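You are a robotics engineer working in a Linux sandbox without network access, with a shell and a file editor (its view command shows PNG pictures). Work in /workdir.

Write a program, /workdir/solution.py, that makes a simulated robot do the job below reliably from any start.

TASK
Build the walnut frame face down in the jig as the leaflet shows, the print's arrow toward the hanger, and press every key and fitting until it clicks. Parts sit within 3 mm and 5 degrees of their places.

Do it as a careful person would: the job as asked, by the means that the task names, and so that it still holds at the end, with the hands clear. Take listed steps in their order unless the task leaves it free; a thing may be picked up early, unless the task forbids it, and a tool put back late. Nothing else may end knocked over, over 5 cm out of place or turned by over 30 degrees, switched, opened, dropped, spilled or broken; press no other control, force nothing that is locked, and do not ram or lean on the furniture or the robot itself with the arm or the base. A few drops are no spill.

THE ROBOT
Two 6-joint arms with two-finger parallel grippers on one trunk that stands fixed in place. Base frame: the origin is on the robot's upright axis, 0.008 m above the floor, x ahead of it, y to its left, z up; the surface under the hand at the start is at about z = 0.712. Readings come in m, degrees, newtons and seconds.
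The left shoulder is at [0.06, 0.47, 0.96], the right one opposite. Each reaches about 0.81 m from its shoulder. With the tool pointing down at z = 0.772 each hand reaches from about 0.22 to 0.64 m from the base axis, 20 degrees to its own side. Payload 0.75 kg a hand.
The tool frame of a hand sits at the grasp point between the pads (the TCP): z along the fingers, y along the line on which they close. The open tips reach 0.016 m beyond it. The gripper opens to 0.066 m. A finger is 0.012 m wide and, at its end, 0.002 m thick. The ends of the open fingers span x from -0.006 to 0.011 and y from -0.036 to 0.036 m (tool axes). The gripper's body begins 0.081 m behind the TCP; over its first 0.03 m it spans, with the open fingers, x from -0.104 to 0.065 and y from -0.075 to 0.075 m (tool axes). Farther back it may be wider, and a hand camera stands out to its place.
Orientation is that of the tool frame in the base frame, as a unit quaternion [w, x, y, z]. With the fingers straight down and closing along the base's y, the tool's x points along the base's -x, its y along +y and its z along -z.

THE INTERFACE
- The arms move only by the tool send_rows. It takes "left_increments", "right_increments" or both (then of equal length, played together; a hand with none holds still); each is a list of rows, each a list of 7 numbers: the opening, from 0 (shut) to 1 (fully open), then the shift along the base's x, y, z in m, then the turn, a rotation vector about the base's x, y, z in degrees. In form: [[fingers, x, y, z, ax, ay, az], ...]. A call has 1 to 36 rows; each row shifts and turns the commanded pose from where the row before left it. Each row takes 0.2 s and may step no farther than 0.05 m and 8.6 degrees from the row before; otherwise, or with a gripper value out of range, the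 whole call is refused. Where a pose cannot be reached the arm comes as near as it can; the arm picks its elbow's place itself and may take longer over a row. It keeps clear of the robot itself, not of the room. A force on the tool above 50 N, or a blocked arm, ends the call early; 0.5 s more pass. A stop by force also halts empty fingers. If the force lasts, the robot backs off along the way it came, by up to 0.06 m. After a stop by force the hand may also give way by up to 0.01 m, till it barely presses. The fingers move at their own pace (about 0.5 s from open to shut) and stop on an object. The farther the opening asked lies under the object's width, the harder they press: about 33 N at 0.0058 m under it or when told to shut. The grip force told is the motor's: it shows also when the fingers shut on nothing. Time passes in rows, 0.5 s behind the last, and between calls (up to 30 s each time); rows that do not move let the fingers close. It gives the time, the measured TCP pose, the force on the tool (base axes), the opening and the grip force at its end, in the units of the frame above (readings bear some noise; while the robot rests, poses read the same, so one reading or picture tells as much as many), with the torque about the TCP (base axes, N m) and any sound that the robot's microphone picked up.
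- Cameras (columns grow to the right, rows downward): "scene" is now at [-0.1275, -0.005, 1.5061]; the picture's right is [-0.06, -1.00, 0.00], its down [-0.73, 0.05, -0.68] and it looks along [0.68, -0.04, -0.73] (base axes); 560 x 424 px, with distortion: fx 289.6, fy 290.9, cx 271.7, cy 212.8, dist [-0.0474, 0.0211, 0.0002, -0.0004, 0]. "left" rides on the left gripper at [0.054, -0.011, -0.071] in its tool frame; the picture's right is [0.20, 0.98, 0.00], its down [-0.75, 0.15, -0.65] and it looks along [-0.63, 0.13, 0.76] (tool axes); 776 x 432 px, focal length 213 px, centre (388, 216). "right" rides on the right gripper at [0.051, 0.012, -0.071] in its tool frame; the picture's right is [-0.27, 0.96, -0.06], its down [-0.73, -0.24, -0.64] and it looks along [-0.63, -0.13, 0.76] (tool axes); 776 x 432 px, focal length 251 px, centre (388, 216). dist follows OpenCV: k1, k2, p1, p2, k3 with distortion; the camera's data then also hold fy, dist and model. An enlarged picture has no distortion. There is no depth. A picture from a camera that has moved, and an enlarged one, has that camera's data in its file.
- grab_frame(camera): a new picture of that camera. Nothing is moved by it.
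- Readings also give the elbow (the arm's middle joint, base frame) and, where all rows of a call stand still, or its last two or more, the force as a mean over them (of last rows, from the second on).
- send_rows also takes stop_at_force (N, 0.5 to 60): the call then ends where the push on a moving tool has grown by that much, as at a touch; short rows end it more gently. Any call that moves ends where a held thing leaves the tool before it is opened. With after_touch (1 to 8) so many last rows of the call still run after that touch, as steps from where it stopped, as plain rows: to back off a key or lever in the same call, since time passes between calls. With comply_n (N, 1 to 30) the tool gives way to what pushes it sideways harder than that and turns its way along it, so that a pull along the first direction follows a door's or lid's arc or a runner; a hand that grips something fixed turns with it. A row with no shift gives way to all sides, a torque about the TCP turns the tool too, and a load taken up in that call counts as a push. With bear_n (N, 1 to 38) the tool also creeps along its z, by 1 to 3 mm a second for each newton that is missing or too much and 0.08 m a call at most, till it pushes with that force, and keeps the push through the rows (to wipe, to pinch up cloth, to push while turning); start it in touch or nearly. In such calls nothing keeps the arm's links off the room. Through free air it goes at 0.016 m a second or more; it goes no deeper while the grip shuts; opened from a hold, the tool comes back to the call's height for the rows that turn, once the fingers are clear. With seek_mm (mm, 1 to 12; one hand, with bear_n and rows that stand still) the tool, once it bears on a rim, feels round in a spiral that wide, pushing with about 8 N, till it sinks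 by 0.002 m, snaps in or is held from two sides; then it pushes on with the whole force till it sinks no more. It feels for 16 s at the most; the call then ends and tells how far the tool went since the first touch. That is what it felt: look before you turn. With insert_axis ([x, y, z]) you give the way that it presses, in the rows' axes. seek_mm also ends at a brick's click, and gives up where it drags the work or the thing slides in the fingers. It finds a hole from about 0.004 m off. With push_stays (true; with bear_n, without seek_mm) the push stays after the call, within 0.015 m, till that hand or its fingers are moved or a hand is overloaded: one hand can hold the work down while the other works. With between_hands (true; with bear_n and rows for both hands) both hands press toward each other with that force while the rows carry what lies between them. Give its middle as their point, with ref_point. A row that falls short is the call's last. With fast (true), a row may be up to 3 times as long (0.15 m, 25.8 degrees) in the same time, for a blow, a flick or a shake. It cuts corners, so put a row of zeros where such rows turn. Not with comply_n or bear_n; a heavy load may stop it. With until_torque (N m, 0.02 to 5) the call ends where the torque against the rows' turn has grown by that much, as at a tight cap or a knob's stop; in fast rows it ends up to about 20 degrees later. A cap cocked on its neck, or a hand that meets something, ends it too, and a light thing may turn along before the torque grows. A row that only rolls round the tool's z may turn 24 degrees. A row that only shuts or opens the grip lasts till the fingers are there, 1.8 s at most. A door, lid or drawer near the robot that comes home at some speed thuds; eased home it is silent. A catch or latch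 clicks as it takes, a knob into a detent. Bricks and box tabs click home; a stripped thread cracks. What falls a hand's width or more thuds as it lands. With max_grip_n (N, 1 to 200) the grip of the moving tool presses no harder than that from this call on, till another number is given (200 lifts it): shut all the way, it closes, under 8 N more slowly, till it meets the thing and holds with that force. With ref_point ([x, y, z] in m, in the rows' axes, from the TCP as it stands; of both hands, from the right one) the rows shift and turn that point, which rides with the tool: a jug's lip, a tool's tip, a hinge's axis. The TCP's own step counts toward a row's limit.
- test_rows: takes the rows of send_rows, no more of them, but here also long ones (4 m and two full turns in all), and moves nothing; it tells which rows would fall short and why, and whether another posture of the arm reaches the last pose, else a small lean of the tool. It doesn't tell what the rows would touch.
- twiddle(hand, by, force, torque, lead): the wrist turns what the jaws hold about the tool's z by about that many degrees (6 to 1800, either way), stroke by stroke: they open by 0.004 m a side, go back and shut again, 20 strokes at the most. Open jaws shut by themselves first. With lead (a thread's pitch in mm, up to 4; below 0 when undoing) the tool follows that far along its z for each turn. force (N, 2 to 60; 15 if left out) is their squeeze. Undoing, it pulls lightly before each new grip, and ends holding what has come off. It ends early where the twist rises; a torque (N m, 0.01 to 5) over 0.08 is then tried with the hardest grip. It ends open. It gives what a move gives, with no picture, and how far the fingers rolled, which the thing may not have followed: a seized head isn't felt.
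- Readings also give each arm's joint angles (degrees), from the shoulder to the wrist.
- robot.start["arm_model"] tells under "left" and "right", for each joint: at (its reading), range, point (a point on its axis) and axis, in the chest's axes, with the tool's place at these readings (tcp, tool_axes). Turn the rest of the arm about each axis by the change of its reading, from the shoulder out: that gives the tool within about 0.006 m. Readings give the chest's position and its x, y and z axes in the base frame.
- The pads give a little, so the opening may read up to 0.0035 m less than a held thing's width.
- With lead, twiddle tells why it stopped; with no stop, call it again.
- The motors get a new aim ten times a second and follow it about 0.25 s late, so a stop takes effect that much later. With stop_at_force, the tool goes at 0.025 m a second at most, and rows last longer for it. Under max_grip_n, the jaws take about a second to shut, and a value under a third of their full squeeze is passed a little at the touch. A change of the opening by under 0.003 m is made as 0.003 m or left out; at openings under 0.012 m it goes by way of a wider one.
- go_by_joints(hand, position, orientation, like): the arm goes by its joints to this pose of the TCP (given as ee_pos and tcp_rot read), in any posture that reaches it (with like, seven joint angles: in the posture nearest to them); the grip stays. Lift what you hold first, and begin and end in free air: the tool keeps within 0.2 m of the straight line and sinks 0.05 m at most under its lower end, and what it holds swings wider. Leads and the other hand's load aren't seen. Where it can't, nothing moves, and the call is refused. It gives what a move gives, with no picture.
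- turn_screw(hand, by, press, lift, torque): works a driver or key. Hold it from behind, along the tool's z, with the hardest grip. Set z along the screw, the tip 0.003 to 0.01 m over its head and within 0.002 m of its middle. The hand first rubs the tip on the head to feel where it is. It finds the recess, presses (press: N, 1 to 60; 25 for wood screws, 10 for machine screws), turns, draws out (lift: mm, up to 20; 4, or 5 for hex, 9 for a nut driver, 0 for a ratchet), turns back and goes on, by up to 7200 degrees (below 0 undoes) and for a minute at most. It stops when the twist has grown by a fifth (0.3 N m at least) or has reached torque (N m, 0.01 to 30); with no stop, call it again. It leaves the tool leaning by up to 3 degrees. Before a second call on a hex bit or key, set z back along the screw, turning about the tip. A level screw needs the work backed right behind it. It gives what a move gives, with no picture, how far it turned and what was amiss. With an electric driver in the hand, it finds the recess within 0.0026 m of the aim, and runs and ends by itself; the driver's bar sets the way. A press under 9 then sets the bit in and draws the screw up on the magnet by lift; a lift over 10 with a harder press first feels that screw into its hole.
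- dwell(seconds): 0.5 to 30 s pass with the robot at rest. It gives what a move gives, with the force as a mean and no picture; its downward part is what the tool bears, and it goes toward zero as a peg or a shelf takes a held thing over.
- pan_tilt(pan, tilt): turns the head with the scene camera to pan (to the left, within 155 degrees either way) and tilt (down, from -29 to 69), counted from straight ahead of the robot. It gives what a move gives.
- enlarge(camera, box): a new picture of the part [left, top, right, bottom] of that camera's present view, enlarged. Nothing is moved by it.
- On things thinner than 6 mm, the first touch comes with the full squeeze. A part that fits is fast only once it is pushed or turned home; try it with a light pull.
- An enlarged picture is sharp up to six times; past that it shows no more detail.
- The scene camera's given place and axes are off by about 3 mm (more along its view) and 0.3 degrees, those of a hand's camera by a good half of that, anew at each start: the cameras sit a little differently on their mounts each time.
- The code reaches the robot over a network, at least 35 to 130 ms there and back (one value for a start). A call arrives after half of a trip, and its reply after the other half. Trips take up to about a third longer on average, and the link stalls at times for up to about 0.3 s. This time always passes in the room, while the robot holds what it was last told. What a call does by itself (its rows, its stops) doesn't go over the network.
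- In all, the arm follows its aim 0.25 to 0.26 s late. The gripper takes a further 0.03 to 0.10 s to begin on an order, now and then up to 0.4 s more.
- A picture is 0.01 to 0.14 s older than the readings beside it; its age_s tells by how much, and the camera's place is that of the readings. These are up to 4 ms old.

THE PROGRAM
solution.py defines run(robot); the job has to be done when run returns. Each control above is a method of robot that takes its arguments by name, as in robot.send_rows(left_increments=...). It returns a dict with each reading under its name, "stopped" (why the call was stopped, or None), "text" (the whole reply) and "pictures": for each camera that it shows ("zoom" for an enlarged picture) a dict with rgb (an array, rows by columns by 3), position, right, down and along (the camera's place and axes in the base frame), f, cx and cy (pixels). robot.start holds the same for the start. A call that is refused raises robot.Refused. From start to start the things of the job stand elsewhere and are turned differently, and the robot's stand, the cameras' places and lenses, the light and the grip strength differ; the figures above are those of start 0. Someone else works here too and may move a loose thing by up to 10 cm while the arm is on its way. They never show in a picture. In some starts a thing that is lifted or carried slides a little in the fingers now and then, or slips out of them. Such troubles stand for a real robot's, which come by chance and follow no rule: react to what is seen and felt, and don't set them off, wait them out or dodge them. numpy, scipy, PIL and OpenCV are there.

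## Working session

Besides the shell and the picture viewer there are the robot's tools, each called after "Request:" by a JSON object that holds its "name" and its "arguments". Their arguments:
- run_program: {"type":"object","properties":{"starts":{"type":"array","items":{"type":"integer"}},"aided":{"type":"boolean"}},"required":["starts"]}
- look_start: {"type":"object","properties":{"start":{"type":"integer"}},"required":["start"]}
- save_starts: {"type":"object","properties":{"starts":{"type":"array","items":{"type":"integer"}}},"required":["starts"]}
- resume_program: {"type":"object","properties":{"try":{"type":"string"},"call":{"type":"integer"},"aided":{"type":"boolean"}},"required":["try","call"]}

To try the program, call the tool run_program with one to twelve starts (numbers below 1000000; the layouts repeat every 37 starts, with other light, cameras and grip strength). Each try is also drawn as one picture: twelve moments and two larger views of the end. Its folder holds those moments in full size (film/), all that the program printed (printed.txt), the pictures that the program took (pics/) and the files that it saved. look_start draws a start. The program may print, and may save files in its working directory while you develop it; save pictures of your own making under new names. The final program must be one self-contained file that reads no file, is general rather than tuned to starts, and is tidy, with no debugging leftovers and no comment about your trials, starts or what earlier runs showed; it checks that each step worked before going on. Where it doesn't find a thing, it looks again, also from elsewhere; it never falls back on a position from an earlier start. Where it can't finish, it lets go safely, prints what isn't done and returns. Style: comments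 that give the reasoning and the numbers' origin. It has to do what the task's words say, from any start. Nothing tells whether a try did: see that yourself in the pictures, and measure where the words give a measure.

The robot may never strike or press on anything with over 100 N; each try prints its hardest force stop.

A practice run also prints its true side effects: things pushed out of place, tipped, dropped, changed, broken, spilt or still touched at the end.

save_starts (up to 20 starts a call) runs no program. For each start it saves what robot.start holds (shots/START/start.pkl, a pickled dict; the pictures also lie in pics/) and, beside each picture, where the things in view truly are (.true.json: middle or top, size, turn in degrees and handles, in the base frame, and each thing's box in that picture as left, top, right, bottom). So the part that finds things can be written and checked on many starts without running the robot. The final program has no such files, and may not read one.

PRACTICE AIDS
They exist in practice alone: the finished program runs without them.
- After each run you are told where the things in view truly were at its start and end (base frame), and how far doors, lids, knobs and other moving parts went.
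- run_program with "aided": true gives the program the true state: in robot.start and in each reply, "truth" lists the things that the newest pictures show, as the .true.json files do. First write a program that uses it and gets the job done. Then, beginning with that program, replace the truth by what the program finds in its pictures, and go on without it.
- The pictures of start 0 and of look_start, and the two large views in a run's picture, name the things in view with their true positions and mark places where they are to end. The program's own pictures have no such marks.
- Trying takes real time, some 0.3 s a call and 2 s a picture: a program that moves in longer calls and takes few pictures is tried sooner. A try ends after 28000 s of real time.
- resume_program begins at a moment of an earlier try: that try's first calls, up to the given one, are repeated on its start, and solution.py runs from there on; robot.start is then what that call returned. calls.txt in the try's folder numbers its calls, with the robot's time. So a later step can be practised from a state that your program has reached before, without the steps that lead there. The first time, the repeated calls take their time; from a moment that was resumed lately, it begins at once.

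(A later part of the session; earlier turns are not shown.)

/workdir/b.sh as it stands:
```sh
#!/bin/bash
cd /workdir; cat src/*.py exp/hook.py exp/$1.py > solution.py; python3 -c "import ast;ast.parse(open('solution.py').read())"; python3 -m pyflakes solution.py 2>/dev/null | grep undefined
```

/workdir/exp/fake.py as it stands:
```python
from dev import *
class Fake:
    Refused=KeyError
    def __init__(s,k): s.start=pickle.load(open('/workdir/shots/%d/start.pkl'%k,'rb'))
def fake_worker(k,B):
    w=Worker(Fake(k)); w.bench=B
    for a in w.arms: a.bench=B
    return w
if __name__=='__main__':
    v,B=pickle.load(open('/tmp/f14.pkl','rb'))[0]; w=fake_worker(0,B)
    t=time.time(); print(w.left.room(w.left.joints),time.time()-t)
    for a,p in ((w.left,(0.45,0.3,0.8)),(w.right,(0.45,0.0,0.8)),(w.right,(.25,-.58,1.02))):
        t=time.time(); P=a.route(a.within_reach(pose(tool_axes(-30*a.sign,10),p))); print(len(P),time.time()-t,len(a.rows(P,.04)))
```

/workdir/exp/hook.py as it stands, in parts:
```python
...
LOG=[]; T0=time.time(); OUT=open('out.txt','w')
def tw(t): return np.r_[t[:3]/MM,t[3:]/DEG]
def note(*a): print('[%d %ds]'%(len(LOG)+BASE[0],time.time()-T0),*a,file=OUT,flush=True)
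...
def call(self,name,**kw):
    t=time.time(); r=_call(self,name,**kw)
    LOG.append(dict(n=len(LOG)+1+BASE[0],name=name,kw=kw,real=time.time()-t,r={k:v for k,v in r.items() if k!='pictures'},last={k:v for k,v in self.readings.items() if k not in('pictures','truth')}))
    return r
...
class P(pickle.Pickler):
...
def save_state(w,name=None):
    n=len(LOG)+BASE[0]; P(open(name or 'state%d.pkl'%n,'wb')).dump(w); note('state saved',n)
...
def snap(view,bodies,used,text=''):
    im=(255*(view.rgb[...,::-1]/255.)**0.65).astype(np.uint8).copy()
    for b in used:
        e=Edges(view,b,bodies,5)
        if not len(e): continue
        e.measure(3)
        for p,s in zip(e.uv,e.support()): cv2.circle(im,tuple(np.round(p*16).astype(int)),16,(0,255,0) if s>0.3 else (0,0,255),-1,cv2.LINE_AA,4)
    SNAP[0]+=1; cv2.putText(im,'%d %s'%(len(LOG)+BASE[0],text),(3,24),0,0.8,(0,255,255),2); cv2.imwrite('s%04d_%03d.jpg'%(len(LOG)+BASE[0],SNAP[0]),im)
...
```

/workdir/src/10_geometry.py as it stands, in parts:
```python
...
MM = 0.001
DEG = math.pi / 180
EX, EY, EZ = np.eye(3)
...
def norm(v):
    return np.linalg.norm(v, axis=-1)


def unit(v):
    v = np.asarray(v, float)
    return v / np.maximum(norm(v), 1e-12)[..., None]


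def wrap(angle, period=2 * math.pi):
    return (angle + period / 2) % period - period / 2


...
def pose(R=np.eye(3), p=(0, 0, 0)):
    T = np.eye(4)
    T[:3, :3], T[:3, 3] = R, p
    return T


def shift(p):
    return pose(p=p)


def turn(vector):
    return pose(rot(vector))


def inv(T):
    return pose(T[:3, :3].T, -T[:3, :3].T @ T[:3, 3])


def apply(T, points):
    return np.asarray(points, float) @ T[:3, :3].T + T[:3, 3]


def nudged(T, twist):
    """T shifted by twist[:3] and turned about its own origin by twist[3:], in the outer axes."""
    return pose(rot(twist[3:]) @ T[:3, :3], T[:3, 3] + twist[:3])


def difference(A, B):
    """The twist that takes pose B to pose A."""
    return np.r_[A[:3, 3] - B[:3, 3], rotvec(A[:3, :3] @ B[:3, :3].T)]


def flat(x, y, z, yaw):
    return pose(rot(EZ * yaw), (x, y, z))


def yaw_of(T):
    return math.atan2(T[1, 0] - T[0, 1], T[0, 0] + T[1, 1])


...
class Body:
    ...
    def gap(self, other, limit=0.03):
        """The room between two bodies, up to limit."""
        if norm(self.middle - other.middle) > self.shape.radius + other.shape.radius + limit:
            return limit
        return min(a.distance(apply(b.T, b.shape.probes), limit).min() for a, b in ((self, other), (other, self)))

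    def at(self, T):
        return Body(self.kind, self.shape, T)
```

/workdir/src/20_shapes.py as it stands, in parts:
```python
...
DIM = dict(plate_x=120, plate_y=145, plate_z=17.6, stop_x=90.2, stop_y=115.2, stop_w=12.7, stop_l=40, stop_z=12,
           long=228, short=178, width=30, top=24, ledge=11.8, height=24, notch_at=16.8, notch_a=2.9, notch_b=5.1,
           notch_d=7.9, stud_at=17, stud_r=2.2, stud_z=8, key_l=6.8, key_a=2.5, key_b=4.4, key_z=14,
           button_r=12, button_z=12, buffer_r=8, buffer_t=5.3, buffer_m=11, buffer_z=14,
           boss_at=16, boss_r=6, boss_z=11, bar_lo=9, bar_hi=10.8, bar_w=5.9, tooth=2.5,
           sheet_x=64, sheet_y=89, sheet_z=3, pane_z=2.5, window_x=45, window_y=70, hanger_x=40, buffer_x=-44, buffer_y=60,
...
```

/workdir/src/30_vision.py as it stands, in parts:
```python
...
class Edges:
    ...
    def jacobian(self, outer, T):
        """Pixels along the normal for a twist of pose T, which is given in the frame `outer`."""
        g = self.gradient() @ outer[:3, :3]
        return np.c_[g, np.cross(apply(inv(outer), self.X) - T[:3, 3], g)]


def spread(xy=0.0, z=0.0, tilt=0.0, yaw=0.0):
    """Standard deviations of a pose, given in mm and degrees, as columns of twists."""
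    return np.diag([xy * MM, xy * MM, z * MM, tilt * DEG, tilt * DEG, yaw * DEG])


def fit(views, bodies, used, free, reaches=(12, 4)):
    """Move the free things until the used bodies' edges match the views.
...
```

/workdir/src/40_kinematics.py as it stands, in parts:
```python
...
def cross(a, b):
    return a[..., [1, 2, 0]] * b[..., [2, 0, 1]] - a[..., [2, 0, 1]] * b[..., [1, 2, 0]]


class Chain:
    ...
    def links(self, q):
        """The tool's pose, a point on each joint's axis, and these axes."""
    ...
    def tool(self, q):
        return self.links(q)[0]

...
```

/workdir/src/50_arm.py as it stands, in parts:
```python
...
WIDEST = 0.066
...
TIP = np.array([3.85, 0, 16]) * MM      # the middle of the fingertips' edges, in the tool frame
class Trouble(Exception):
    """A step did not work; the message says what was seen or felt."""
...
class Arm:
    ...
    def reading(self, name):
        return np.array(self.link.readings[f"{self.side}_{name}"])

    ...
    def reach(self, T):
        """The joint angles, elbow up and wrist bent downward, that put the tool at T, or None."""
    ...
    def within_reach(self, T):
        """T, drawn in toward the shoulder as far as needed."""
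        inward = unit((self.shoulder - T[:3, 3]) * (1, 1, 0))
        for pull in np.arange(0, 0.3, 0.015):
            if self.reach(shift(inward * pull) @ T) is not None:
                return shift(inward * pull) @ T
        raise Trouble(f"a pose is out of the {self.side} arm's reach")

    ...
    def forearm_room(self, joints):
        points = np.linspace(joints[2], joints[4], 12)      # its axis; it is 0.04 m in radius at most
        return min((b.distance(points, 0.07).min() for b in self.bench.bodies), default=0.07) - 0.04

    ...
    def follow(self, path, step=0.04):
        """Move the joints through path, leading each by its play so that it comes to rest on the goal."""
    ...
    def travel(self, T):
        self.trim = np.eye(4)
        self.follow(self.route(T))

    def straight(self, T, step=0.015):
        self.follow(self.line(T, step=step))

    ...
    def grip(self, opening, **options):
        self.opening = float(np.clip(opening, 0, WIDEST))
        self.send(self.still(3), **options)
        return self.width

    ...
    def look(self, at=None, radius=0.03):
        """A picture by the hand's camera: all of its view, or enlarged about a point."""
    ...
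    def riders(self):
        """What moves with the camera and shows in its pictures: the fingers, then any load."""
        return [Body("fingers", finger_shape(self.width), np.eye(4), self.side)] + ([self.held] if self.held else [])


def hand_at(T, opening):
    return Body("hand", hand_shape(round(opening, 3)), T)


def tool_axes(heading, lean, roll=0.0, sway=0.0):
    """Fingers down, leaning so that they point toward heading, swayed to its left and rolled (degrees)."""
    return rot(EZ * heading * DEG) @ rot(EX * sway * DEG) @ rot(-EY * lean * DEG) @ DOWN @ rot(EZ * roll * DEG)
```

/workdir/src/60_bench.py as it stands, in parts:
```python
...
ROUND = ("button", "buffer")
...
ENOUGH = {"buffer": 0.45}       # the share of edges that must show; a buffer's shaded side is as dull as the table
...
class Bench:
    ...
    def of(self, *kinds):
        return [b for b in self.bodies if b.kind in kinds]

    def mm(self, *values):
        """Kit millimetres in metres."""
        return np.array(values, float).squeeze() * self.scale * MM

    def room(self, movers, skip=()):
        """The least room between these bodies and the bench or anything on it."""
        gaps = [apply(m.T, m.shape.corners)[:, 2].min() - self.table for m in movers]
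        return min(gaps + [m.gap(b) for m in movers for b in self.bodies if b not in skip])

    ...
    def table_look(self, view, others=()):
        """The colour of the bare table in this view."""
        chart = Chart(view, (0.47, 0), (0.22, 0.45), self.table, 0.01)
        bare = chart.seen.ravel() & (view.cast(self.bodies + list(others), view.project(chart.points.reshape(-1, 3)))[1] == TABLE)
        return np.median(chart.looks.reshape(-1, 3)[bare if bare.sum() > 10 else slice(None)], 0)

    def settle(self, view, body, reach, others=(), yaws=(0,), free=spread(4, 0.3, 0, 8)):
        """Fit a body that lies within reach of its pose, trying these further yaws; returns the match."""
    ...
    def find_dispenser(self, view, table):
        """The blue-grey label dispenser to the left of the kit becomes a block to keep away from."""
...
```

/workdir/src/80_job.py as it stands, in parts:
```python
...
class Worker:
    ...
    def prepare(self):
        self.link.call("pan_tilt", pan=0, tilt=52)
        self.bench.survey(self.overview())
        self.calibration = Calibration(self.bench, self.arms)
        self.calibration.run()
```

View /workdir/v/m.png

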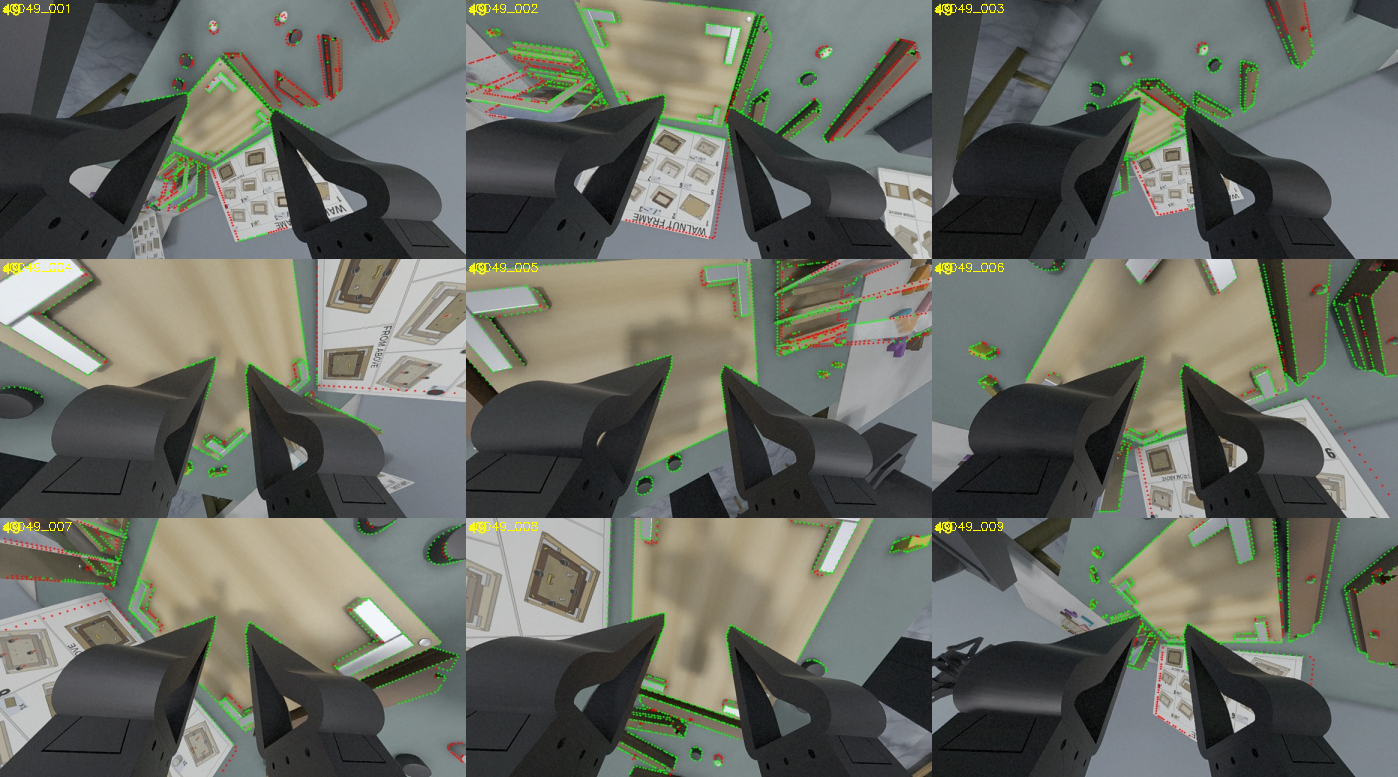

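```bash
cd /workdir && ./rep <<'EOF'
@@@ 70
POSTURES = [(0.22, 0.24, 0, 0, 0, 0.066), (0.12, 0.22, 10, -45, 0, 0.05), (0.3, 0.16, 15, 0, 15, 0.035),
===
POSTURES = [(0.06, 0.2, 5, 0, 0, 0.066), (0.1, 0.18, 10, -60, 0, 0.05), (0.22, 0.1, 5, 100, 0, 0.066),
@@@ 70
(0.14, 0.15, 30, 0, -20, 0.035)]
===
(0.2, 0.07, 0, -100, 0, 0.066)]
@@@ 50
    def park(self):
===
    def miss(self, T, point):
        """How far a point of the tool frame is from where the pose T would put it."""
        return difference(T @ shift(point), self.pose @ shift(point))

    def nudge(self, T, point, weights=(1 / 0.2, 1 / 0.2, 1, 1 / 0.6, 1 / 0.6, 1 / 0.3)):
        """One small step toward T, which gives up some tilt and height rather than cross the shoulder's play."""
        q = self.joints
        here, J = self.chain.jacobian(q)
        J[:3] += cross(J[3:].T, here[:3, :3] @ point).T
        W = np.array(weights) / np.repeat([MM, DEG], 3)
        A, b = np.r_[J * W[:, None], np.eye(6) / (1.5 * DEG)], np.r_[W * self.miss(T, point), np.zeros(6)]
        step = np.linalg.lstsq(A, b)[0]
        if step[1] < 0:
            step = np.insert(np.linalg.lstsq(np.delete(A, 1, 1), b)[0], 1, 0)
        self.follow([q + step])

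    def lower_to(self, T, point=TIP, within=MM, tries=3):
        """Come down on T in ever shorter steps; returns what is still missed."""
        for height in (9 * MM, 3 * MM):
            if self.miss(T, point)[2] < -1.7 * height:
                self.straight(shift(height * EZ) @ T)
        for _ in range(tries):
            miss = self.miss(T, point)
            if norm(miss[:2]) < within and miss[2] > -MM:
                break
            self.nudge(T, point)
        return self.miss(T, point)

    def rise(self, height):
        self.straight(self.within_reach(shift(height * EZ) @ self.pose))

    def park(self):
EOF
cat > src/75_grasps.py <<'EOF'


# ---------------------------------------------------------------------------------------------
# Grasps. The jig lies at the edge of both arms' reach, so the tool has to lean there, and a part
# must be taken with the lean that it will be set down with. The fingers always close level.
# ---------------------------------------------------------------------------------------------

# For each kind: the turns (degrees) that leave it the same; the twist that closing fingers take
# out; the fingertips' height and places along it (mm); and (heading, width, cost) of the ways to span it.
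MOULDING = ((0,), 8, 6.5, (0, 25, -25, 45, -45), ((0, 30, 0), (180, 30, 0)))
HOLDS = {"long": MOULDING, "short": MOULDING,
         "key": ((0, 180), 18, 9, (0,), ((0, 8.8, 0), (90, 13.6, 1.5))),
         "hanger": ((0,), 15, 5, (0,), ((0, 12, 0), (180, 12, 0), (90, 44, 1), (270, 44, 1))),
         "button": (range(0, 360, 15), 0, 5, (0,), ((0, 24, 0),)),
         "buffer": (range(0, 360, 15), 0, 5, (0,), ((0, 16, 0),))}
LEANS = (-30, -20, -10, 0, 10, 18, 25, 31, 37, 43)      # below 0, the camera is on the upper side


class Grasp:
    def __init__(self, bench, kind, heading, width, lean, along, height, cost):
        R = tool_axes(heading, lean)
        tip = bench.mm(along, 15 * (kind in ("long", "short")), height)
        self.T, self.width = pose(R, tip - R @ TIP), bench.mm(width)        # the tool in the part's frame
        self.cost = cost + ((lean + 4) / 25) ** 2 + (along / 35) ** 2
        self.label = heading, lean, along


def grasps_of(bench, kind):
    _, _, height, places, spans = HOLDS[kind]
    return sorted((Grasp(bench, kind, heading, width, lean, along, height, cost)
                   for (heading, width, cost), lean, along in itertools.product(spans, LEANS, places)), key=lambda g: g.cost)


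class Stance:
    """A way for an arm to hold a part that is at a given pose: the tool's pose, the jaws' play, the cost."""

    def __init__(self, arm, grasp, T, play, cost):
        self.arm, self.grasp, self.T, self.play, self.cost = arm, grasp, T, play, cost


def stance(arm, grasp, part, place, picking):
    """The best stance for this grasp of the part at place, or None."""
    turns, twist = HOLDS[part.kind][:2]
    middle, options = shift(apply(grasp.T, TIP)), []
    for yaw, off in itertools.product(turns, (0, twist, -twist) if picking and twist else (0,)):
        T = place @ turn(EZ * yaw * DEG) @ middle @ turn(EZ * off * DEG) @ inv(middle) @ grasp.T
        q = arm.reach(T)
        # 6 mm of reach are kept in hand. A stretched arm is soft and steers badly.
        if q is not None and arm.reach(shift(6 * MM * unit(T[:3, 3] - arm.shoulder)) @ T) is not None:
            options.append((grasp.cost + 3 * bool(off) + (max(0, 70 - q[2] / DEG) / 22) ** 2 + (q[5] / 2.8) ** 6, T, q))
    for cost, T, q in sorted(options, key=lambda o: o[0])[:8]:
        if arm.forearm_room(arm.chain.links(q)[1]) > 5 * MM:
            for play, extra in ((6 * MM, 0), (3 * MM, 1)):
                hands = [hand_at(shift(h * EZ) @ T, grasp.width + 2 * play) for h in (0, 0.02)]
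                if arm.bench.room(hands, skip=[part]) > 1.5 * MM:
                    return Stance(arm, grasp, T, play, cost + extra)
    return None


def stances(arms, grasps, part, place, picking):
    found = (stance(arm, grasp, part, place, picking) for arm in arms for grasp in grasps)
    return sorted((s for s in found if s), key=lambda s: s.cost)


def free_spots(bench, part):
    """Poses at which the part can rest for a while: on the empty jig, or on the table before it."""
    yaws = (0,) if part.kind in ROUND else (45, 135, 0, 90) if part.kind == "key" else range(0, 360, 30)
    spots = [(x, y, bench.table) for x in (0.33, 0.29, 0.37, 0.42) for y in (0, 0.05, -0.05, 0.1, -0.1, 0.2, -0.2, 0.3)]
    if part.kind in ("long", "short"):
        spots = [apply(bench.jig.T, bench.mm(x, y, 0)) for x in (-25, 0) for y in (0, 30, -30)] + spots
    for spot, yaw in itertools.product(spots, yaws):
        T = flat(*spot, yaw_of(bench.jig.T) + yaw * DEG) @ shift(-part.shape.centre * (1, 1, 0))
        there, lifted = part.at(T), part.at(shift(8 * MM * EZ) @ T)
        if lifted.gap(bench.jig) > 7 * MM and all(there.gap(b) > 0.012 for b in bench.bodies if b not in (part, bench.jig)):
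            yield T


def next_leg(arms, part, places):
    """How to take the part and where to carry it: to one of its places, or else to a spot from
    which another grasp or the other arm can. Returns (cost, stance to take, stance to leave, place or None)."""
    bench = arms[0].bench
    grasps = grasps_of(bench, part.kind)
    takes = stances(arms, grasps, part, part.T, True)
    leaves = sorted(((s, place) for place in places for s in stances(arms, grasps, part, place, False)), key=lambda l: l[0].cost)
    if not takes or not leaves:
        raise Trouble(f"no hand can {'place' if takes else 'take'} the {part.kind}")
    legs = [(a.cost + b.cost, a, b, place) for a in takes for b, place in leaves if (a.arm, a.grasp) == (b.arm, b.grasp)]
    best = min(legs, key=lambda l: l[0], default=(math.inf,))
    detour, tried = 4, 0        # the cost of a second grasp
    for spot in free_spots(bench, part):
        if best[0] < takes[0].cost + leaves[0][0].cost + detour + tried / 3:
            break
        tried += 1
        firsts = [(a.cost + b.cost, a, b) for a in takes[:8] for b in [stance(a.arm, a.grasp, part, spot, False)] if b]
        seconds = [a.cost + b.cost for b, _ in leaves[:8 * bool(firsts)] for a in [stance(b.arm, b.grasp, part, spot, False)] if a]
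        if seconds:
            cost, a, b = min(firsts, key=lambda l: l[0])
            best = min(best, ((cost + min(seconds)) / 2 + detour, a, b, None), key=lambda l: l[0])
    if len(best) == 1:
        raise Trouble(f"no way was found to pass the {part.kind} on")
    return best
EOF
cat >> src/60_bench.py <<'EOF'

    def sides(self):
        """Where the mouldings belong, going round: far, left, near, right."""
        return [self.jig.T @ turn(EZ * k * 90 * DEG) @ flat(self.mm(DIM["long" if k % 2 else "short"] / 2), 0, 0, 90 * DEG) for k in range(4)]
EOF
cat > exp/f17.py <<'EOF'
from fake import *
R=pickle.load(open('/tmp/f14.pkl','rb'))
for k in map(int,sys.argv[1:]):
    v,B=R[k]; B.bodies=[b for b in B.bodies if b.kind!='clutter']; B.find_dispenser(v,B.table_look(v)); w=fake_worker(k,B); done=[]; t=time.time(); out=[]
    def do(kind,P):
        parts=[b for b in B.of(kind) if b not in done]
        if not parts: return
        p=min(parts,key=lambda b:norm(b.middle-P[:3,3]))
        for i in range(3):
            try: c,a,b,place=next_leg(w.arms,p,[P])
            except Trouble as e: out.append(str(e)); break
            out.append('%s:%s%s%.0f'%(kind[:3],a.arm.side[0],a.grasp.label,c)); p.T=b.T@inv(b.grasp.T)
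            if place is not None: break
        p.T=P; done.append(p)
    S=B.sides()
    for i in (0,2,3,1): do('short' if i%2 else 'long',S[i])
    for i in range(4):
        h=DIM['short' if i%2 else 'long']/2; c=DIM['notch_at']/2**.5; do('key',S[i]@flat(*B.mm(h-c,c,12),45*DEG))
    for i in range(4): do('button',S[i]@shift(B.mm(0,17,24)))
    for y in(38,-38): do('buffer',B.jig.T@shift(B.mm(-30,y,24)))
    do('hanger',B.jig.T@flat(*B.mm(30,0,24),-90*DEG))
    print(k,'%.0fs'%(time.time()-t),len(out),' '.join(out).replace(', ',','))
EOF
python3 exp/f17.py 0 1 5 6 10
```

```text
0 12s 15 no hand can take the long lon:l(180,-20,0)1 sho:l(0,-20,0)6 sho:r(180,-20,0)2 sho:l(0,0,0)1 no hand can place the key no hand can place the key no hand can place the key no hand can place the key but:r(0,-30,0)3 but:l(0,-10,0)0 but:l(0,-20,0)1 buf:l(0,-10,0)1 buf:l(0,-30,0)3 han:r(0,-20,0)3
1 13s 18 no hand can place the long lon:l(180,-20,0)2 sho:l(0,-20,0)7 sho:r(180,-20,0)2 sho:l(0,-30,0)2 no hand can place the key no hand can place the key no hand can place the key but:r(0,-20,0)7 but:r(0,-30,0)4 but:l(0,-20,0)1 but:r(0,-10,0)0 but:r(0,25,0)3 buf:r(0,-20,0)2 buf:l(0,0,0)4 buf:r(0,-10,0)1 han:r(180,-10,0)7 han:r(270,-30,0)5
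5 13s 17 lon:l(0,-30,25)4 lon:l(0,0,0)0 sho:l(180,10,0)6 sho:r(180,-30,0)3 sho:l(180,0,0)0 no hand can place the key no hand can place the key no hand can place the key no hand can place the key but:r(0,0,0)5 but:l(0,-30,0)3 but:l(0,0,0)0 but:l(0,-20,0)1 buf:r(0,0,0)4 buf:l(0,-10,0)0 buf:r(0,18,0)3 han:l(180,-20,0)2
6 11s 18 no hand can place the long lon:l(180,-20,0)2 sho:l(0,-10,0)6 sho:r(180,-20,0)2 sho:l(0,-10,0)1 no hand can place the key no hand can place the key no hand can place the key no hand can place the key but:r(0,0,0)8 but:l(0,43,0)8 but:l(0,-10,0)1 but:r(0,-20,0)2 but:l(0,0,0)5 but:r(0,-20,0)2 buf:r(0,-30,0)4 buf:r(0,-20,0)2 no hand can place the hanger
10 15s 19 lon:l(0,-20,0)7 lon:r(180,-20,0)3 lon:l(0,-20,0)6 lon:r(180,-10,0)1 sho:l(180,-20,0)5 sho:r(0,-10,0)1 sho:l(0,-10,0)1 no hand can place the key no hand can place the key no hand can place the key no hand can place the key but:r(0,-20,0)2 but:r(0,-30,0)3 but:r(0,0,0)0 but:r(0,0,0)0 buf:r(0,-10,0)1 buf:r(0,-30,0)2 han:l(0,0,0)5 han:r(0,-20,0)2
```

```bash
cd /workdir && ./rep <<'EOF'
@@@ 75
# For each kind: the turns
...
class Stance:
===
# For each kind: the turns (degrees) that leave it the same; the twist that closing fingers take out;
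# the places along it (mm); and the ways to span it: heading, width, the fingertips' y and z, and a cost.
MOULDING = ((0,), 8, (0, 25, -25, 45, -45), [(h, *span) for h in (0, 180) for span in ((30, 15, 6.5, 0), (24, 12, 17, 2))])
HOLDS = {"long": MOULDING, "short": MOULDING,
         "key": ((0, 180), 18, (0,), ((0, 8.8, 0, 8.5, 0), (90, 13.6, 0, 8.5, 1.5))),
         "hanger": ((0,), 15, (0,), [(h, 44 if h % 180 else 12, 0, 5, h % 180 / 60) for h in (0, 90, 180, 270)]),
         "button": (range(0, 360, 15), 0, (0,), ((0, 24, 0, 5, 0),)),
         "buffer": (range(0, 360, 15), 0, (0,), ((0, 16, 0, 5, 0),))}
LEANS = (-40, -34, -27, -19, -10, 0, 10, 19, 27, 34, 40)      # below 0, the camera is on the upper side


class Grasp:
    def __init__(self, bench, span, lean, along):
        heading, width, y, z, cost = span
        R = tool_axes(heading, lean)
        self.T, self.width = pose(R, bench.mm(along, y, z) - R @ TIP), bench.mm(width)      # the tool in the part's frame
        self.cost = cost + ((lean + 4) / 25) ** 2 + (along / 35) ** 2
        self.label = heading, lean, along, z


def grasps_of(bench, kind):
    _, _, places, spans = HOLDS[kind]
    return [Grasp(bench, *choice) for choice in itertools.product(spans, LEANS, places)]


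class Stance:
@@@ 75
def next_leg(arms, part, places):
...
    if not takes or not leaves:
===
def next_leg(arms, part, places):
    """How to take the part and where to carry it: to one of its places (the earlier the better), or else to a spot
    from which another grasp or the other arm can. Returns (cost, stance to take, stance to leave, place or None)."""
    bench = arms[0].bench
    grasps = grasps_of(bench, part.kind)
    takes, leaves = stances(arms, grasps, part, part.T, True), []
    for rank, place in enumerate(places):
        for s in stances(arms, grasps, part, place, False):
            s.cost += 2 * rank
            leaves.append((s, place))
    leaves.sort(key=lambda l: l[0].cost)
    if not takes or not leaves:
@@@ exp/f17.py
next_leg(w.arms,p,[P])
===
next_leg(w.arms,p,[P]+([P@shift(B.mm(0,30,0))@turn(-EX*a*DEG)@shift(B.mm(0,-30,0)) for a in(8,16)] if kind=='long' else []))
@@@ exp/f17.py
B.mm(h-c,c,12)
===
B.mm(h-c,c,21)
EOF
python3 exp/f17.py 0 1 2 3 4 5 6 7 8 9 10 11 | sed -E 's/(but|buf):[^ ]* //g'
```

```text
0 21s 17 lon:l(0,0,25,17)10 lon:r(180,-27,-25,6.5)6 lon:l(180,-19,0,6.5)1 sho:l(0,-19,0,6.5)6 sho:r(180,-19,0,6.5)2 sho:l(0,0,0,6.5)1 key:r(0,0,0,8.5)5 key:l(0,19,0,8.5)3 key:r(0,-27,0,8.5)3 key:r(0,-19,0,8.5)1 key:r(0,10,0,8.5)2 han:r(0,-27,0,5)3
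1 23s 19 lon:l(0,-10,0,6.5)8 lon:r(180,-27,0,6.5)7 lon:l(180,-19,0,6.5)2 sho:l(180,0,0,6.5)4 sho:r(0,10,0,6.5)1 sho:l(180,10,0,6.5)2 key:l(0,27,0,8.5)4 key:r(0,19,0,8.5)3 key:r(0,0,0,8.5)0 han:r(180,-10,0,5)7 han:r(270,-27,0,5)6
2 13s 12 lon:l(0,-19,0,6.5)1 lon:l(180,-10,0,6.5)0 sho:l(180,-27,0,6.5)3 key:l(0,0,0,8.5)0 key:l(0,0,0,8.5)0 key:r(0,0,0,8.5)1 han:r(180,-10,0,5)4 han:l(180,-10,0,5)1
3 22s 17 lon:l(0,-19,0,6.5)7 lon:r(180,-19,0,6.5)3 lon:l(0,10,-25,6.5)3 sho:l(0,-19,0,6.5)6 sho:r(180,-10,0,6.5)1 sho:l(0,-19,0,6.5)1 key:l(0,27,0,8.5)4 key:l(0,0,0,8.5)1 key:r(0,0,0,8.5)0 key:r(0,10,0,8.5)1 han:l(0,-10,0,5)6 han:r(0,-10,0,5)3
4 20s 18 lon:l(180,-10,0,6.5)7 lon:r(180,-27,0,6.5)5 lon:l(180,-27,0,6.5)3 sho:l(180,0,0,6.5)5 sho:r(180,0,0,6.5)1 sho:l(0,-19,0,6.5)2 key:l(0,-34,0,8.5)5 key:r(0,19,0,8.5)2 key:r(0,0,0,8.5)0 key:r(0,27,0,8.5)4 han:l(0,0,0,5)7 han:r(180,19,0,5)5
5 21s 17 lon:l(0,-27,25,6.5)4 lon:l(0,0,0,6.5)0 sho:l(180,10,0,6.5)6 sho:r(180,-27,0,6.5)3 sho:l(180,0,0,6.5)0 key:l(0,10,0,8.5)1 key:l(0,0,0,8.5)0 key:r(0,0,0,8.5)1 key:r(0,-34,0,8.5)4 han:l(180,-19,0,5)2
6 19s 19 lon:l(0,0,0,6.5)10 lon:l(0,-34,45,6.5)11 lon:l(180,-19,0,6.5)2 sho:l(0,-10,0,6.5)6 sho:r(180,-19,0,6.5)2 sho:l(0,-10,0,6.5)1 key:r(0,0,0,8.5)6 key:l(0,-27,0,8.5)3 key:l(0,0,0,8.5)0 key:r(0,-10,0,8.5)1 no hand can place the key no hand can place the button no hand can place the hanger
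7 25s 18 lon:l(180,-10,0,6.5)7 lon:r(180,-19,0,6.5)4 lon:l(180,-19,0,6.5)2 sho:l(180,-19,0,6.5)6 sho:r(0,-10,0,6.5)1 sho:l(0,-19,0,6.5)1 key:l(0,19,0,8.5)3 key:l(0,-10,0,8.5)0 key:r(0,-19,0,8.5)1 key:r(0,10,0,8.5)1 han:l(180,0,0,5)5 han:r(0,-10,0,5)2
8 18s 16 lon:l(180,-10,0,6.5)8 lon:r(180,-19,-25,6.5)7 lon:l(180,-34,-25,6.5)4 sho:l(180,-19,0,6.5)5 sho:r(180,-10,0,6.5)1 sho:l(0,-19,0,6.5)3 key:l(0,34,0,8.5)5 key:l(0,-10,0,8.5)1 key:r(0,0,0,8.5)0 key:r(0,-19,0,8.5)7 key:r(0,19,0,8.5)3 han:r(270,-27,0,5)6
9 22s 20 lon:l(180,10,0,6.5)8 lon:r(180,-19,0,6.5)7 lon:l(180,-34,-25,6.5)5 sho:l(0,0,0,6.5)5 sho:r(180,0,0,6.5)1 sho:l(0,0,0,6.5)6 sho:r(0,-27,25,6.5)4 key:r(0,19,0,8.5)10 key:l(0,34,0,8.5)6 key:r(0,19,0,8.5)2 key:r(0,0,0,8.5)0 key:r(0,-19,0,8.5)2 han:l(0,0,0,5)7 han:r(270,-19,0,5)5
10 25s 19 lon:l(0,-19,0,6.5)7 lon:r(180,-19,0,6.5)3 lon:l(0,-27,0,6.5)6 lon:r(180,-10,0,6.5)1 sho:l(180,-19,0,6.5)5 sho:r(0,-10,0,6.5)1 sho:l(0,-19,0,6.5)1 key:l(0,19,0,8.5)3 key:l(0,0,0,8.5)0 key:r(0,0,0,8.5)0 key:r(0,0,0,8.5)1 han:l(0,0,0,5)5 han:r(0,-19,0,5)2
11 21s 16 lon:l(0,-27,0,6.5)3 lon:l(0,-10,0,6.5)3 sho:l(180,-34,-25,6.5)5 sho:l(0,-10,0,6.5)0 key:r(0,0,0,8.5)4 key:l(0,10,0,8.5)1 key:l(0,0,0,8.5)0 key:r(0,-10,0,8.5)0 key:r(0,19,0,8.5)2 no hand can take the button han:l(180,-19,0,5)1
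```

```bash
cd /workdir && python3 - <<'EOF'
import json,glob,numpy as np
out=[]
for k in range(27):
    T=json.load(open('shots/%d/pics/000_scene.true.json'%k))['things']
    s=[t for t in T if t['name']=='long moulding'][0]['size'][0]/.228; p=[t for t in T if 'pane' in t['name']][0]; a=np.radians(p['yaw']+90); R=np.array([[np.cos(a),-np.sin(a)],[np.sin(a),np.cos(a)]])
    j=np.array(p['centre'][:2])+R@[0.06*s-0.058,0.3]
    r=lambda x,y:min(np.linalg.norm(j+R@[x*s,y*s]-[.06,q]) for q in(.47,-.47))
    far=max(min(np.linalg.norm(np.array(t['centre'][:2])-[.06,q]) for q in(.47,-.47)) for t in T if t['size'][0]<.05)
    out.append((r(.072,0),k,j.round(3),round(r(.03,0),3),round(max(r(.077,.102),r(.077,-.102)),3),round(far,3),round(p['centre'][2]-.072*s,3)))
for o in sorted(out,key=lambda o:-o[0])[:9]: print('button %.3f start %d jig %s hanger %s key %s farpart %s z %s'%o)
print(sorted([(o[5],o[1]) for o in out])[-4:]); print(T[0])
EOF
python3 - <<'EOF'
import sys; sys.path.insert(0,'/workdir/exp')
from fake import *
R=pickle.load(open('/tmp/f14.pkl','rb'))
v,B=R[6]; print(B.jig.T[:3,3]*1e3,B.scale,B.of('leaflet')[0].T[:3,3])
v,B=R[11]; print([ (apply(inv(B.rack.T),b.middle)*1e3).round() for b in B.of('button')],[ (apply(inv(B.jig.T),b.middle)*1e3).round() for b in B.of('button')])
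EOF
```

```text
button 0.723 start 19 jig [ 0.545 -0.013] hanger 0.69 key 0.673 farpart 0.554 z 0.712
button 0.721 start 6 jig [0.542 0.007] hanger 0.69 key 0.686 farpart 0.547 z 0.729
button 0.690 start 14 jig [0.499 0.01 ] hanger 0.658 key 0.635 farpart 0.521 z 0.723
button 0.681 start 8 jig [ 0.521 -0.06 ] hanger 0.643 key 0.673 farpart 0.46 z 0.722
button 0.679 start 24 jig [ 0.53  -0.061] hanger 0.646 key 0.697 farpart 0.651 z 0.722
button 0.678 start 1 jig [ 0.506 -0.036] hanger 0.645 key 0.652 farpart 0.573 z 0.723
button 0.678 start 16 jig [0.51  0.032] hanger 0.649 key 0.664 farpart 0.503 z 0.724
button 0.675 start 0 jig [ 0.484 -0.019] hanger 0.642 key 0.628 farpart 0.531 z 0.711
button 0.664 start 9 jig [ 0.529 -0.085] hanger 0.63 key 0.695 farpart 0.573 z 0.713
[(np.float64(0.666), 13), (np.float64(0.67), 2), (np.float64(0.674), 22), (np.float64(0.687), 15)]
{'name': 'long moulding', 'centre': [0.435, 0.258, 0.735], 'size': [0.218, 0.029, 0.031], 'yaw': 14.0, 'tilt': 0, 'foot_top_z': [0.719, 0.75], 'box': [234, 189, 245, 242]}
[545.76  12.27 738.85] 1.0708593554525048 [0.72 0.05 0.72]
[array([-204.,  435.,    5.]), array([-191.,  147.,    5.]), array([ 28., 134.,   5.]), array([-185.,  190.,    5.])] [array([-148.,  137.,  -11.]), array([-135., -151.,  -11.]), array([  84., -164.,  -11.]), array([-128., -108.,  -11.])]
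```

```bash
cd /workdir
./rep <<'EOF'
@@@ 75
LEANS = (-40, -34, -27, -19, -10, 0, 10, 19, 27, 34, 40) 
===
LEANS = (-40, -34, -27, -19, -10, 0, 10, 19, 27, 34, 40, 46) 
@@@ 80
$
===

    # ----- finding and taking a part

    def hold_up(self, arm, view, things, doubt=spread(1.2, 1.2, 0.3, 0.3), reaches=(8, 4, 3)):
        """Fit things, given with their doubts, and with them the tool's true pose, which the arm takes over."""
        views = view if isinstance(view, list) else [view]
        bodies = self.bench.bodies + arm.riders()
        free = [(views, doubt)] + [([body], leeway) for body, leeway in things.items()]
        found = fit(views, bodies, [self.bench.jig, *things], free, reaches)
        arm.trim = views[0].T @ inv(arm.chain.tool(arm.joints))
        return found

    def spot(self, arm, part):
        """Look at a part from close by; returns whether it lies about where it was thought to."""
        large = part.kind in ("long", "short")
        view = arm.look() if large else arm.look(part.middle, part.shape.radius + 0.012)
        before = part.T
        match = self.bench.settle(view, part, 8 * MM, arm.riders(), (0, 20, -20) if part.kind == "key" else (0,), spread(4, 0, 0, 8))
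        if match > 0.3:
            match = self.hold_up(arm, view, {part: spread(3, 0, 0, 3)})[part][0]
        if match < ENOUGH.get(part.kind, 0.6):
            part.T = before
        return match >= ENOUGH.get(part.kind, 0.6)

    def take(self, part, how):
        arm, relative = how.arm, inv(part.T) @ how.T
        self.other(arm).park()
        arm.opening = min(WIDEST, how.grasp.width + 0.03)
        arm.travel(arm.within_reach(shift(EZ * (part.shape.high[2] + 0.015)) @ how.T))
        if not self.spot(arm, part):
            raise Trouble(f"the {part.kind} is not where it was seen")
        if part.kind in ROUND:
            part.T[:3, :3] = (how.T @ inv(relative))[:3, :3]
        arm.opening = how.grasp.width + 2 * how.play
        goal = part.T @ relative
        arm.straight(shift(EZ * (part.shape.high[2] - apply(relative, TIP)[2] + 8 * MM)) @ goal)
        miss = arm.lower_to(goal)
        if norm(miss[:3]) > 3 * MM:
            raise Trouble(f"the fingers did not get around the {part.kind}")
        width = arm.grip(0)
        if not -5 * MM < width - how.grasp.width < 2 * MM:
            raise Trouble(f"the fingers closed to {width / MM:.0f} mm on the {part.kind}")
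        # The fingers have centred and squared the part between them.
        inside = inv(arm.pose) @ part.T
        pinch, across = apply(how.grasp.T, TIP), inside[:3, :3] @ how.grasp.T[:3, 1]
        if part.kind not in ROUND:
            inside = nudged(inside @ shift(pinch), np.r_[0, 0, 0, cross(across * np.sign(across[1]), EY)]) @ shift(-pinch)
        self.bench.bodies.remove(part)
        part.T, part.hand, arm.held = shift(-EY * apply(inside, pinch)[1]) @ inside, arm.side, part

    def other(self, arm):
        return self.right if arm is self.left else self.left

    def let_go(self, arm, play=4 * MM):
        part = arm.held
        part.T, part.hand, arm.held = arm.pose @ part.T, None, None
        self.bench.bodies.append(part)
        arm.grip(arm.width + 3 * MM + 2 * play)

    def carry(self, arm, place, height):
        """Bring the load to this height above place."""
        arm.travel(arm.within_reach(shift(height * EZ) @ place @ inv(arm.held.T)))

    def set_down(self, arm, place):
        part = arm.held
        self.carry(arm, place, 0.015)
        arm.lower_to(shift(-MM * EZ) @ place @ inv(part.T), within=3 * MM, tries=2)
        self.let_go(arm)
        part.T = flat(*part.T[:2, 3], place[2, 3], yaw_of(part.T))

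    def fetch(self, part, places):
        """Take the part in a grasp in which it can be put at one of its places; returns the arm and that pose."""
        for _ in range(5):
            _, taking, leaving, place = next_leg(self.arms, part, places)
            turned = inv(part.T) @ taking.T @ inv(taking.grasp.T)      # which of its like sides was taken
            turned = turn(EZ * min(np.radians(HOLDS[part.kind][0]), key=lambda a: abs(wrap(a - yaw_of(turned)))))
            self.take(part, taking)
            goal = leaving.T @ inv(turned @ leaving.grasp.T)
            if place is not None:
                return taking.arm, goal
            self.set_down(taking.arm, goal)
        raise Trouble(f"the {part.kind} could not be taken the right way")

    # ----- step 2: the mouldings

    def lay_moulding(self, part, seat):
        bench = self.bench
        edge = shift(bench.mm(0, DIM["width"], 0))
        rolled = [seat @ edge @ turn(-EX * angle * DEG) @ inv(edge) for angle in (0, 8, 16)]
        arm, place = self.fetch(part, rolled if part.kind == "long" else rolled[:1])
        inward = seat[:3, 1] * (1 if part.kind == "long" else -1)
        self.carry(arm, shift(3 * MM * inward) @ place, bench.mm(DIM["stop_z" if part.kind == "long" else "height"]) + 0.012)
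        self.hold_up(arm, arm.look(), {part: IN_HAND, **{m: spread(0.7, 0, 0, 0.3) for m in self.frame.values()}})
        point = apply(part.T, bench.mm(0, 15, 0))
        level = (1 / 0.2, 1 / 0.2, 1, 1 / 0.4, 1 / 0.4, 1 / 0.1)
        goal = place @ inv(part.T)
        arm.lower_to(shift(1.5 * MM * inward + EZ * (bench.mm(DIM["stop_z"]) + 5 * MM)) @ goal, point, tries=1)
        arm.lower_to(shift(EZ * (bench.mm(DIM["stop_z"]) + 2 * MM)) @ goal, point, 0.5 * MM)
        arm.lower_to(goal, point, 0.5 * MM)
        self.hold_up(arm, arm.look(), {part: IN_HAND, **{m: spread(0.7, 0, 0, 0.3) for m in self.frame.values()}})
        self.let_go(arm)
        part.T = flat(*part.T[:2, 3], seat[2, 3], yaw_of(part.T))
        return arm


# How a part may have moved between the fingers: along the tool's x and z, and about its y.
IN_HAND = np.diag([1.5 * MM, 0.3 * MM, 1.5 * MM, 1 * DEG, 2 * DEG, 0.7 * DEG])
EOF
cat >> exp/hook.py <<'EOF'
_hold=Worker.hold_up
def hold_up(self,arm,view,things,*a,**k):
    V=view if isinstance(view,list) else [view]; T={b:b.T.copy() for b in things}; t0=V[0].T.copy(); f=_hold(self,arm,view,things,*a,**k)
    note(' look',arm.side[0],tw(difference(V[0].T,t0)).round(1),'jig %.2f/%d'%f[self.bench.jig],*['| %s%s %.2f/%d %s'%(b.kind,'*'*(b.hand is not None),*f[b],tw(difference(b.T,T[b])).round(1)[slice(None) if b.hand else [0,1,5]]) for b in things if f[b][1]])
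    for v in V: snap(v,self.bench.bodies+arm.riders(),list(f)+arm.riders()[:1])
    return f
Worker.hold_up=hold_up
_lower=Arm.lower_to
def lower_to(self,*a,**k):
    n=len(LOG); m=_lower(self,*a,**k); note(' lower',len(LOG)-n,tw(m).round(1),self.reading('force')); return m
Arm.lower_to=lower_to
_take=Worker.take
def take(self,part,how):
    note('take',part.kind,how.arm.side,how.grasp.label,(part.middle*1e3).round()); _take(self,part,how); note(' width %.1f of %.1f'%(how.arm.width/MM,how.grasp.width/MM),how.arm.reading('finger_force'))
Worker.take=take
def truth(robot,w,names):
    out=[]
    for t in w.link.call('grab_frame',camera='scene').get('truth',[]):
        if any(n in t['name'] for n in names): out.append(t); note('  true',t['name'],t['centre'],t['yaw'],t['tilt'])
    return out
EOF
cat > exp/e9.py <<'EOF'
def go(robot):
    w=Worker(robot); w.prepare(); w.calibration=None; save_state(w); B=w.bench; S=B.sides(); w.frame={}
    for i in (0,2,3,1):
        part=min([b for b in B.of('short' if i%2 else 'long') if b not in w.frame.values()],key=lambda b:-b.middle[1])
        arm=w.lay_moulding(part,S[i]); note('held at',tw(difference(part.T,S[i]))); w.frame[i]=part
        arm.rise(0.05); w.hold_up(arm,arm.look(),{m:spread(1.5,0,0,0.7) for m in w.frame.values()})
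        note('FRAME',*[tw(difference(m.T,S[k]))[[0,1,5]] for k,m in w.frame.items()]); save_state(w)
EOF
./b.sh e9
```

```text
(no output)
```

Request:
{"name": "run_program", "arguments": {"starts": [3,7], "aided": true}}

```text
start 3: the program ran to its end; ended at 274 s after 127 calls; force stops 0; side effects: none; picture: runs/012_start3/film.png
truly, at the start (base frame, m): long moulding middle [0.52, 0.273, 0.733], turned -176.0 degrees; short moulding middle [0.519, 0.132, 0.733], turned -166.0 degrees; long moulding middle [0.438, 0.362, 0.733], turned -2.0 degrees; short moulding middle [0.426, 0.205, 0.733], turned 167.0 degrees; acrylic pane middle [0.444, -0.356, 0.789], turned -95.0 degrees; window mount middle [0.484, -0.359, 0.789], turned -95.0 degrees; red pickup print middle [0.524, -0.363, 0.789], turned -95.0 degrees; studded backing board middle [0.561, -0.367, 0.789], turned -95.0 degrees; dovetail key middle [0.331, -0.032, 0.724], turned -120.0 degrees; retaining button middle [0.366, -0.227, 0.723], turned -159.0 degrees; dovetail key middle [0.327, -0.352, 0.724], turned -51.0 degrees; retaining button middle [0.332, 0.306, 0.723], turned 120.0 degrees; dovetail key middle [0.284, -0.234, 0.724], turned 28.0 degrees; retaining button middle [0.247, -0.428, 0.723], turned 59.0 degrees; dovetail key middle [0.293, -0.04, 0.724], turned -124.0 degrees; sawtooth hanger middle [0.322, 0.152, 0.722], turned -8.0 degrees
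truly, at the end (base frame, m): long moulding middle [0.403, -0.05, 0.751], turned -96.0 degrees; short moulding middle [0.519, 0.132, 0.733], turned -166.0 degrees; long moulding middle [0.543, -0.06, 0.756], turned 83.0 degrees; short moulding middle [0.452, -0.024, 0.751], turned -96.0 degrees; acrylic pane middle [0.444, -0.356, 0.789], turned -95.0 degrees; window mount middle [0.484, -0.359, 0.789], turned -95.0 degrees; red pickup print middle [0.524, -0.363, 0.789], turned -95.0 degrees; studded backing board middle [0.561, -0.367, 0.789], turned -95.0 degrees; dovetail key middle [0.331, -0.032, 0.724], turned -120.0 degrees; retaining button middle [0.366, -0.227, 0.723], turned -159.0 degrees; dovetail key middle [0.327, -0.352, 0.724], turned -51.0 degrees; retaining button middle [0.332, 0.306, 0.723], turned 120.0 degrees; dovetail key middle [0.284, -0.234, 0.724], turned 28.0 degrees; retaining button middle [0.247, -0.428, 0.723], turned 59.0 degrees; dovetail key middle [0.293, -0.04, 0.724], turned -124.0 degrees; sawtooth hanger middle [0.322, 0.152, 0.722], turned -8.0 degrees
e*1e3).round()); _take(self,part,how); note(' width %.1f of %.1f'%(how.arm.width/MM,how.grasp.width/MM),how.arm.reading('finger_force'))
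                                                                                   ~~~~~^^^^^^^^^^^^^^^
  File "solution.py", line 1412, in take
    raise Trouble(f"the {part.kind} is not where it was seen")
<run_path>.Trouble: the short is not where it was seen

start 7: the program ran to its end; ended at 166 s after 70 calls; force stops 0; side effects: none; picture: runs/012_start7/film.png
truly, at the start (base frame, m): long moulding middle [0.521, 0.158, 0.733], turned 2.0 degrees; short moulding middle [0.478, 0.28, 0.733], turned -2.0 degrees; long moulding middle [0.463, 0.379, 0.733], turned 42.0 degrees; short moulding middle [0.453, 0.21, 0.733], turned 179.0 degrees; acrylic pane middle [0.487, -0.363, 0.79], turned -88.0 degrees; window mount middle [0.527, -0.361, 0.79], turned -88.0 degrees; red pickup print middle [0.568, -0.359, 0.79], turned -88.0 degrees; studded backing board middle [0.605, -0.358, 0.79], turned -88.0 degrees; dovetail key middle [0.325, 0.119, 0.724], turned 118.0 degrees; retaining button middle [0.284, -0.194, 0.723], turned 100.0 degrees; dovetail key middle [0.492, -0.232, 0.724], turned -150.0 degrees; retaining button middle [0.288, 0.363, 0.723], turned -9.0 degrees; dovetail key middle [0.26, 0.002, 0.724], turned 148.0 degrees; retaining button middle [0.42, -0.466, 0.723], turned -75.0 degrees; dovetail key middle [0.356, -0.304, 0.724], turned 105.0 degrees; retaining button middle [0.386, -0.398, 0.723], turned -109.0 degrees
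truly, at the end (base frame, m): long moulding middle [0.521, 0.158, 0.733], turned 2.0 degrees; short moulding middle [0.478, 0.28, 0.733], turned -2.0 degrees; long moulding middle [0.291, 0.201, 0.733], turned 63.0 degrees; short moulding middle [0.453, 0.21, 0.733], turned 179.0 degrees; acrylic pane middle [0.487, -0.363, 0.79], turned -88.0 degrees; window mount middle [0.527, -0.361, 0.79], turned -88.0 degrees; red pickup print middle [0.568, -0.359, 0.79], turned -88.0 degrees; studded backing board middle [0.605, -0.358, 0.79], turned -88.0 degrees; retaining button middle [0.284, -0.194, 0.723], turned 100.0 degrees; retaining button middle [0.288, 0.363, 0.723], turned -9.0 degrees; dovetail key middle [0.26, 0.002, 0.724], turned 148.0 degrees; retaining button middle [0.42, -0.466, 0.723], turned -75.0 degrees; dovetail key middle [0.356, -0.304, 0.724], turned 105.0 degrees; retaining button middle [0.386, -0.398, 0.723], turned -109.0 degrees; sawtooth hanger middle [0.377, 0.149, 0.723], turned -72.0 degrees; wall buffer middle [0.386, -0.285, 0.724], turned -30.0 degrees
d()); _take(self,part,how); note(' width %.1f of %.1f'%(how.arm.width/MM,how.grasp.width/MM),how.arm.reading('finger_force'))
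                                                                                   ~~~~~^^^^^^^^^^^^^^^
  File "solution.py", line 1420, in take
    raise Trouble(f"the fingers did not get around the {part.kind}")
<run_path>.Trouble: the fingers did not get around the long
```

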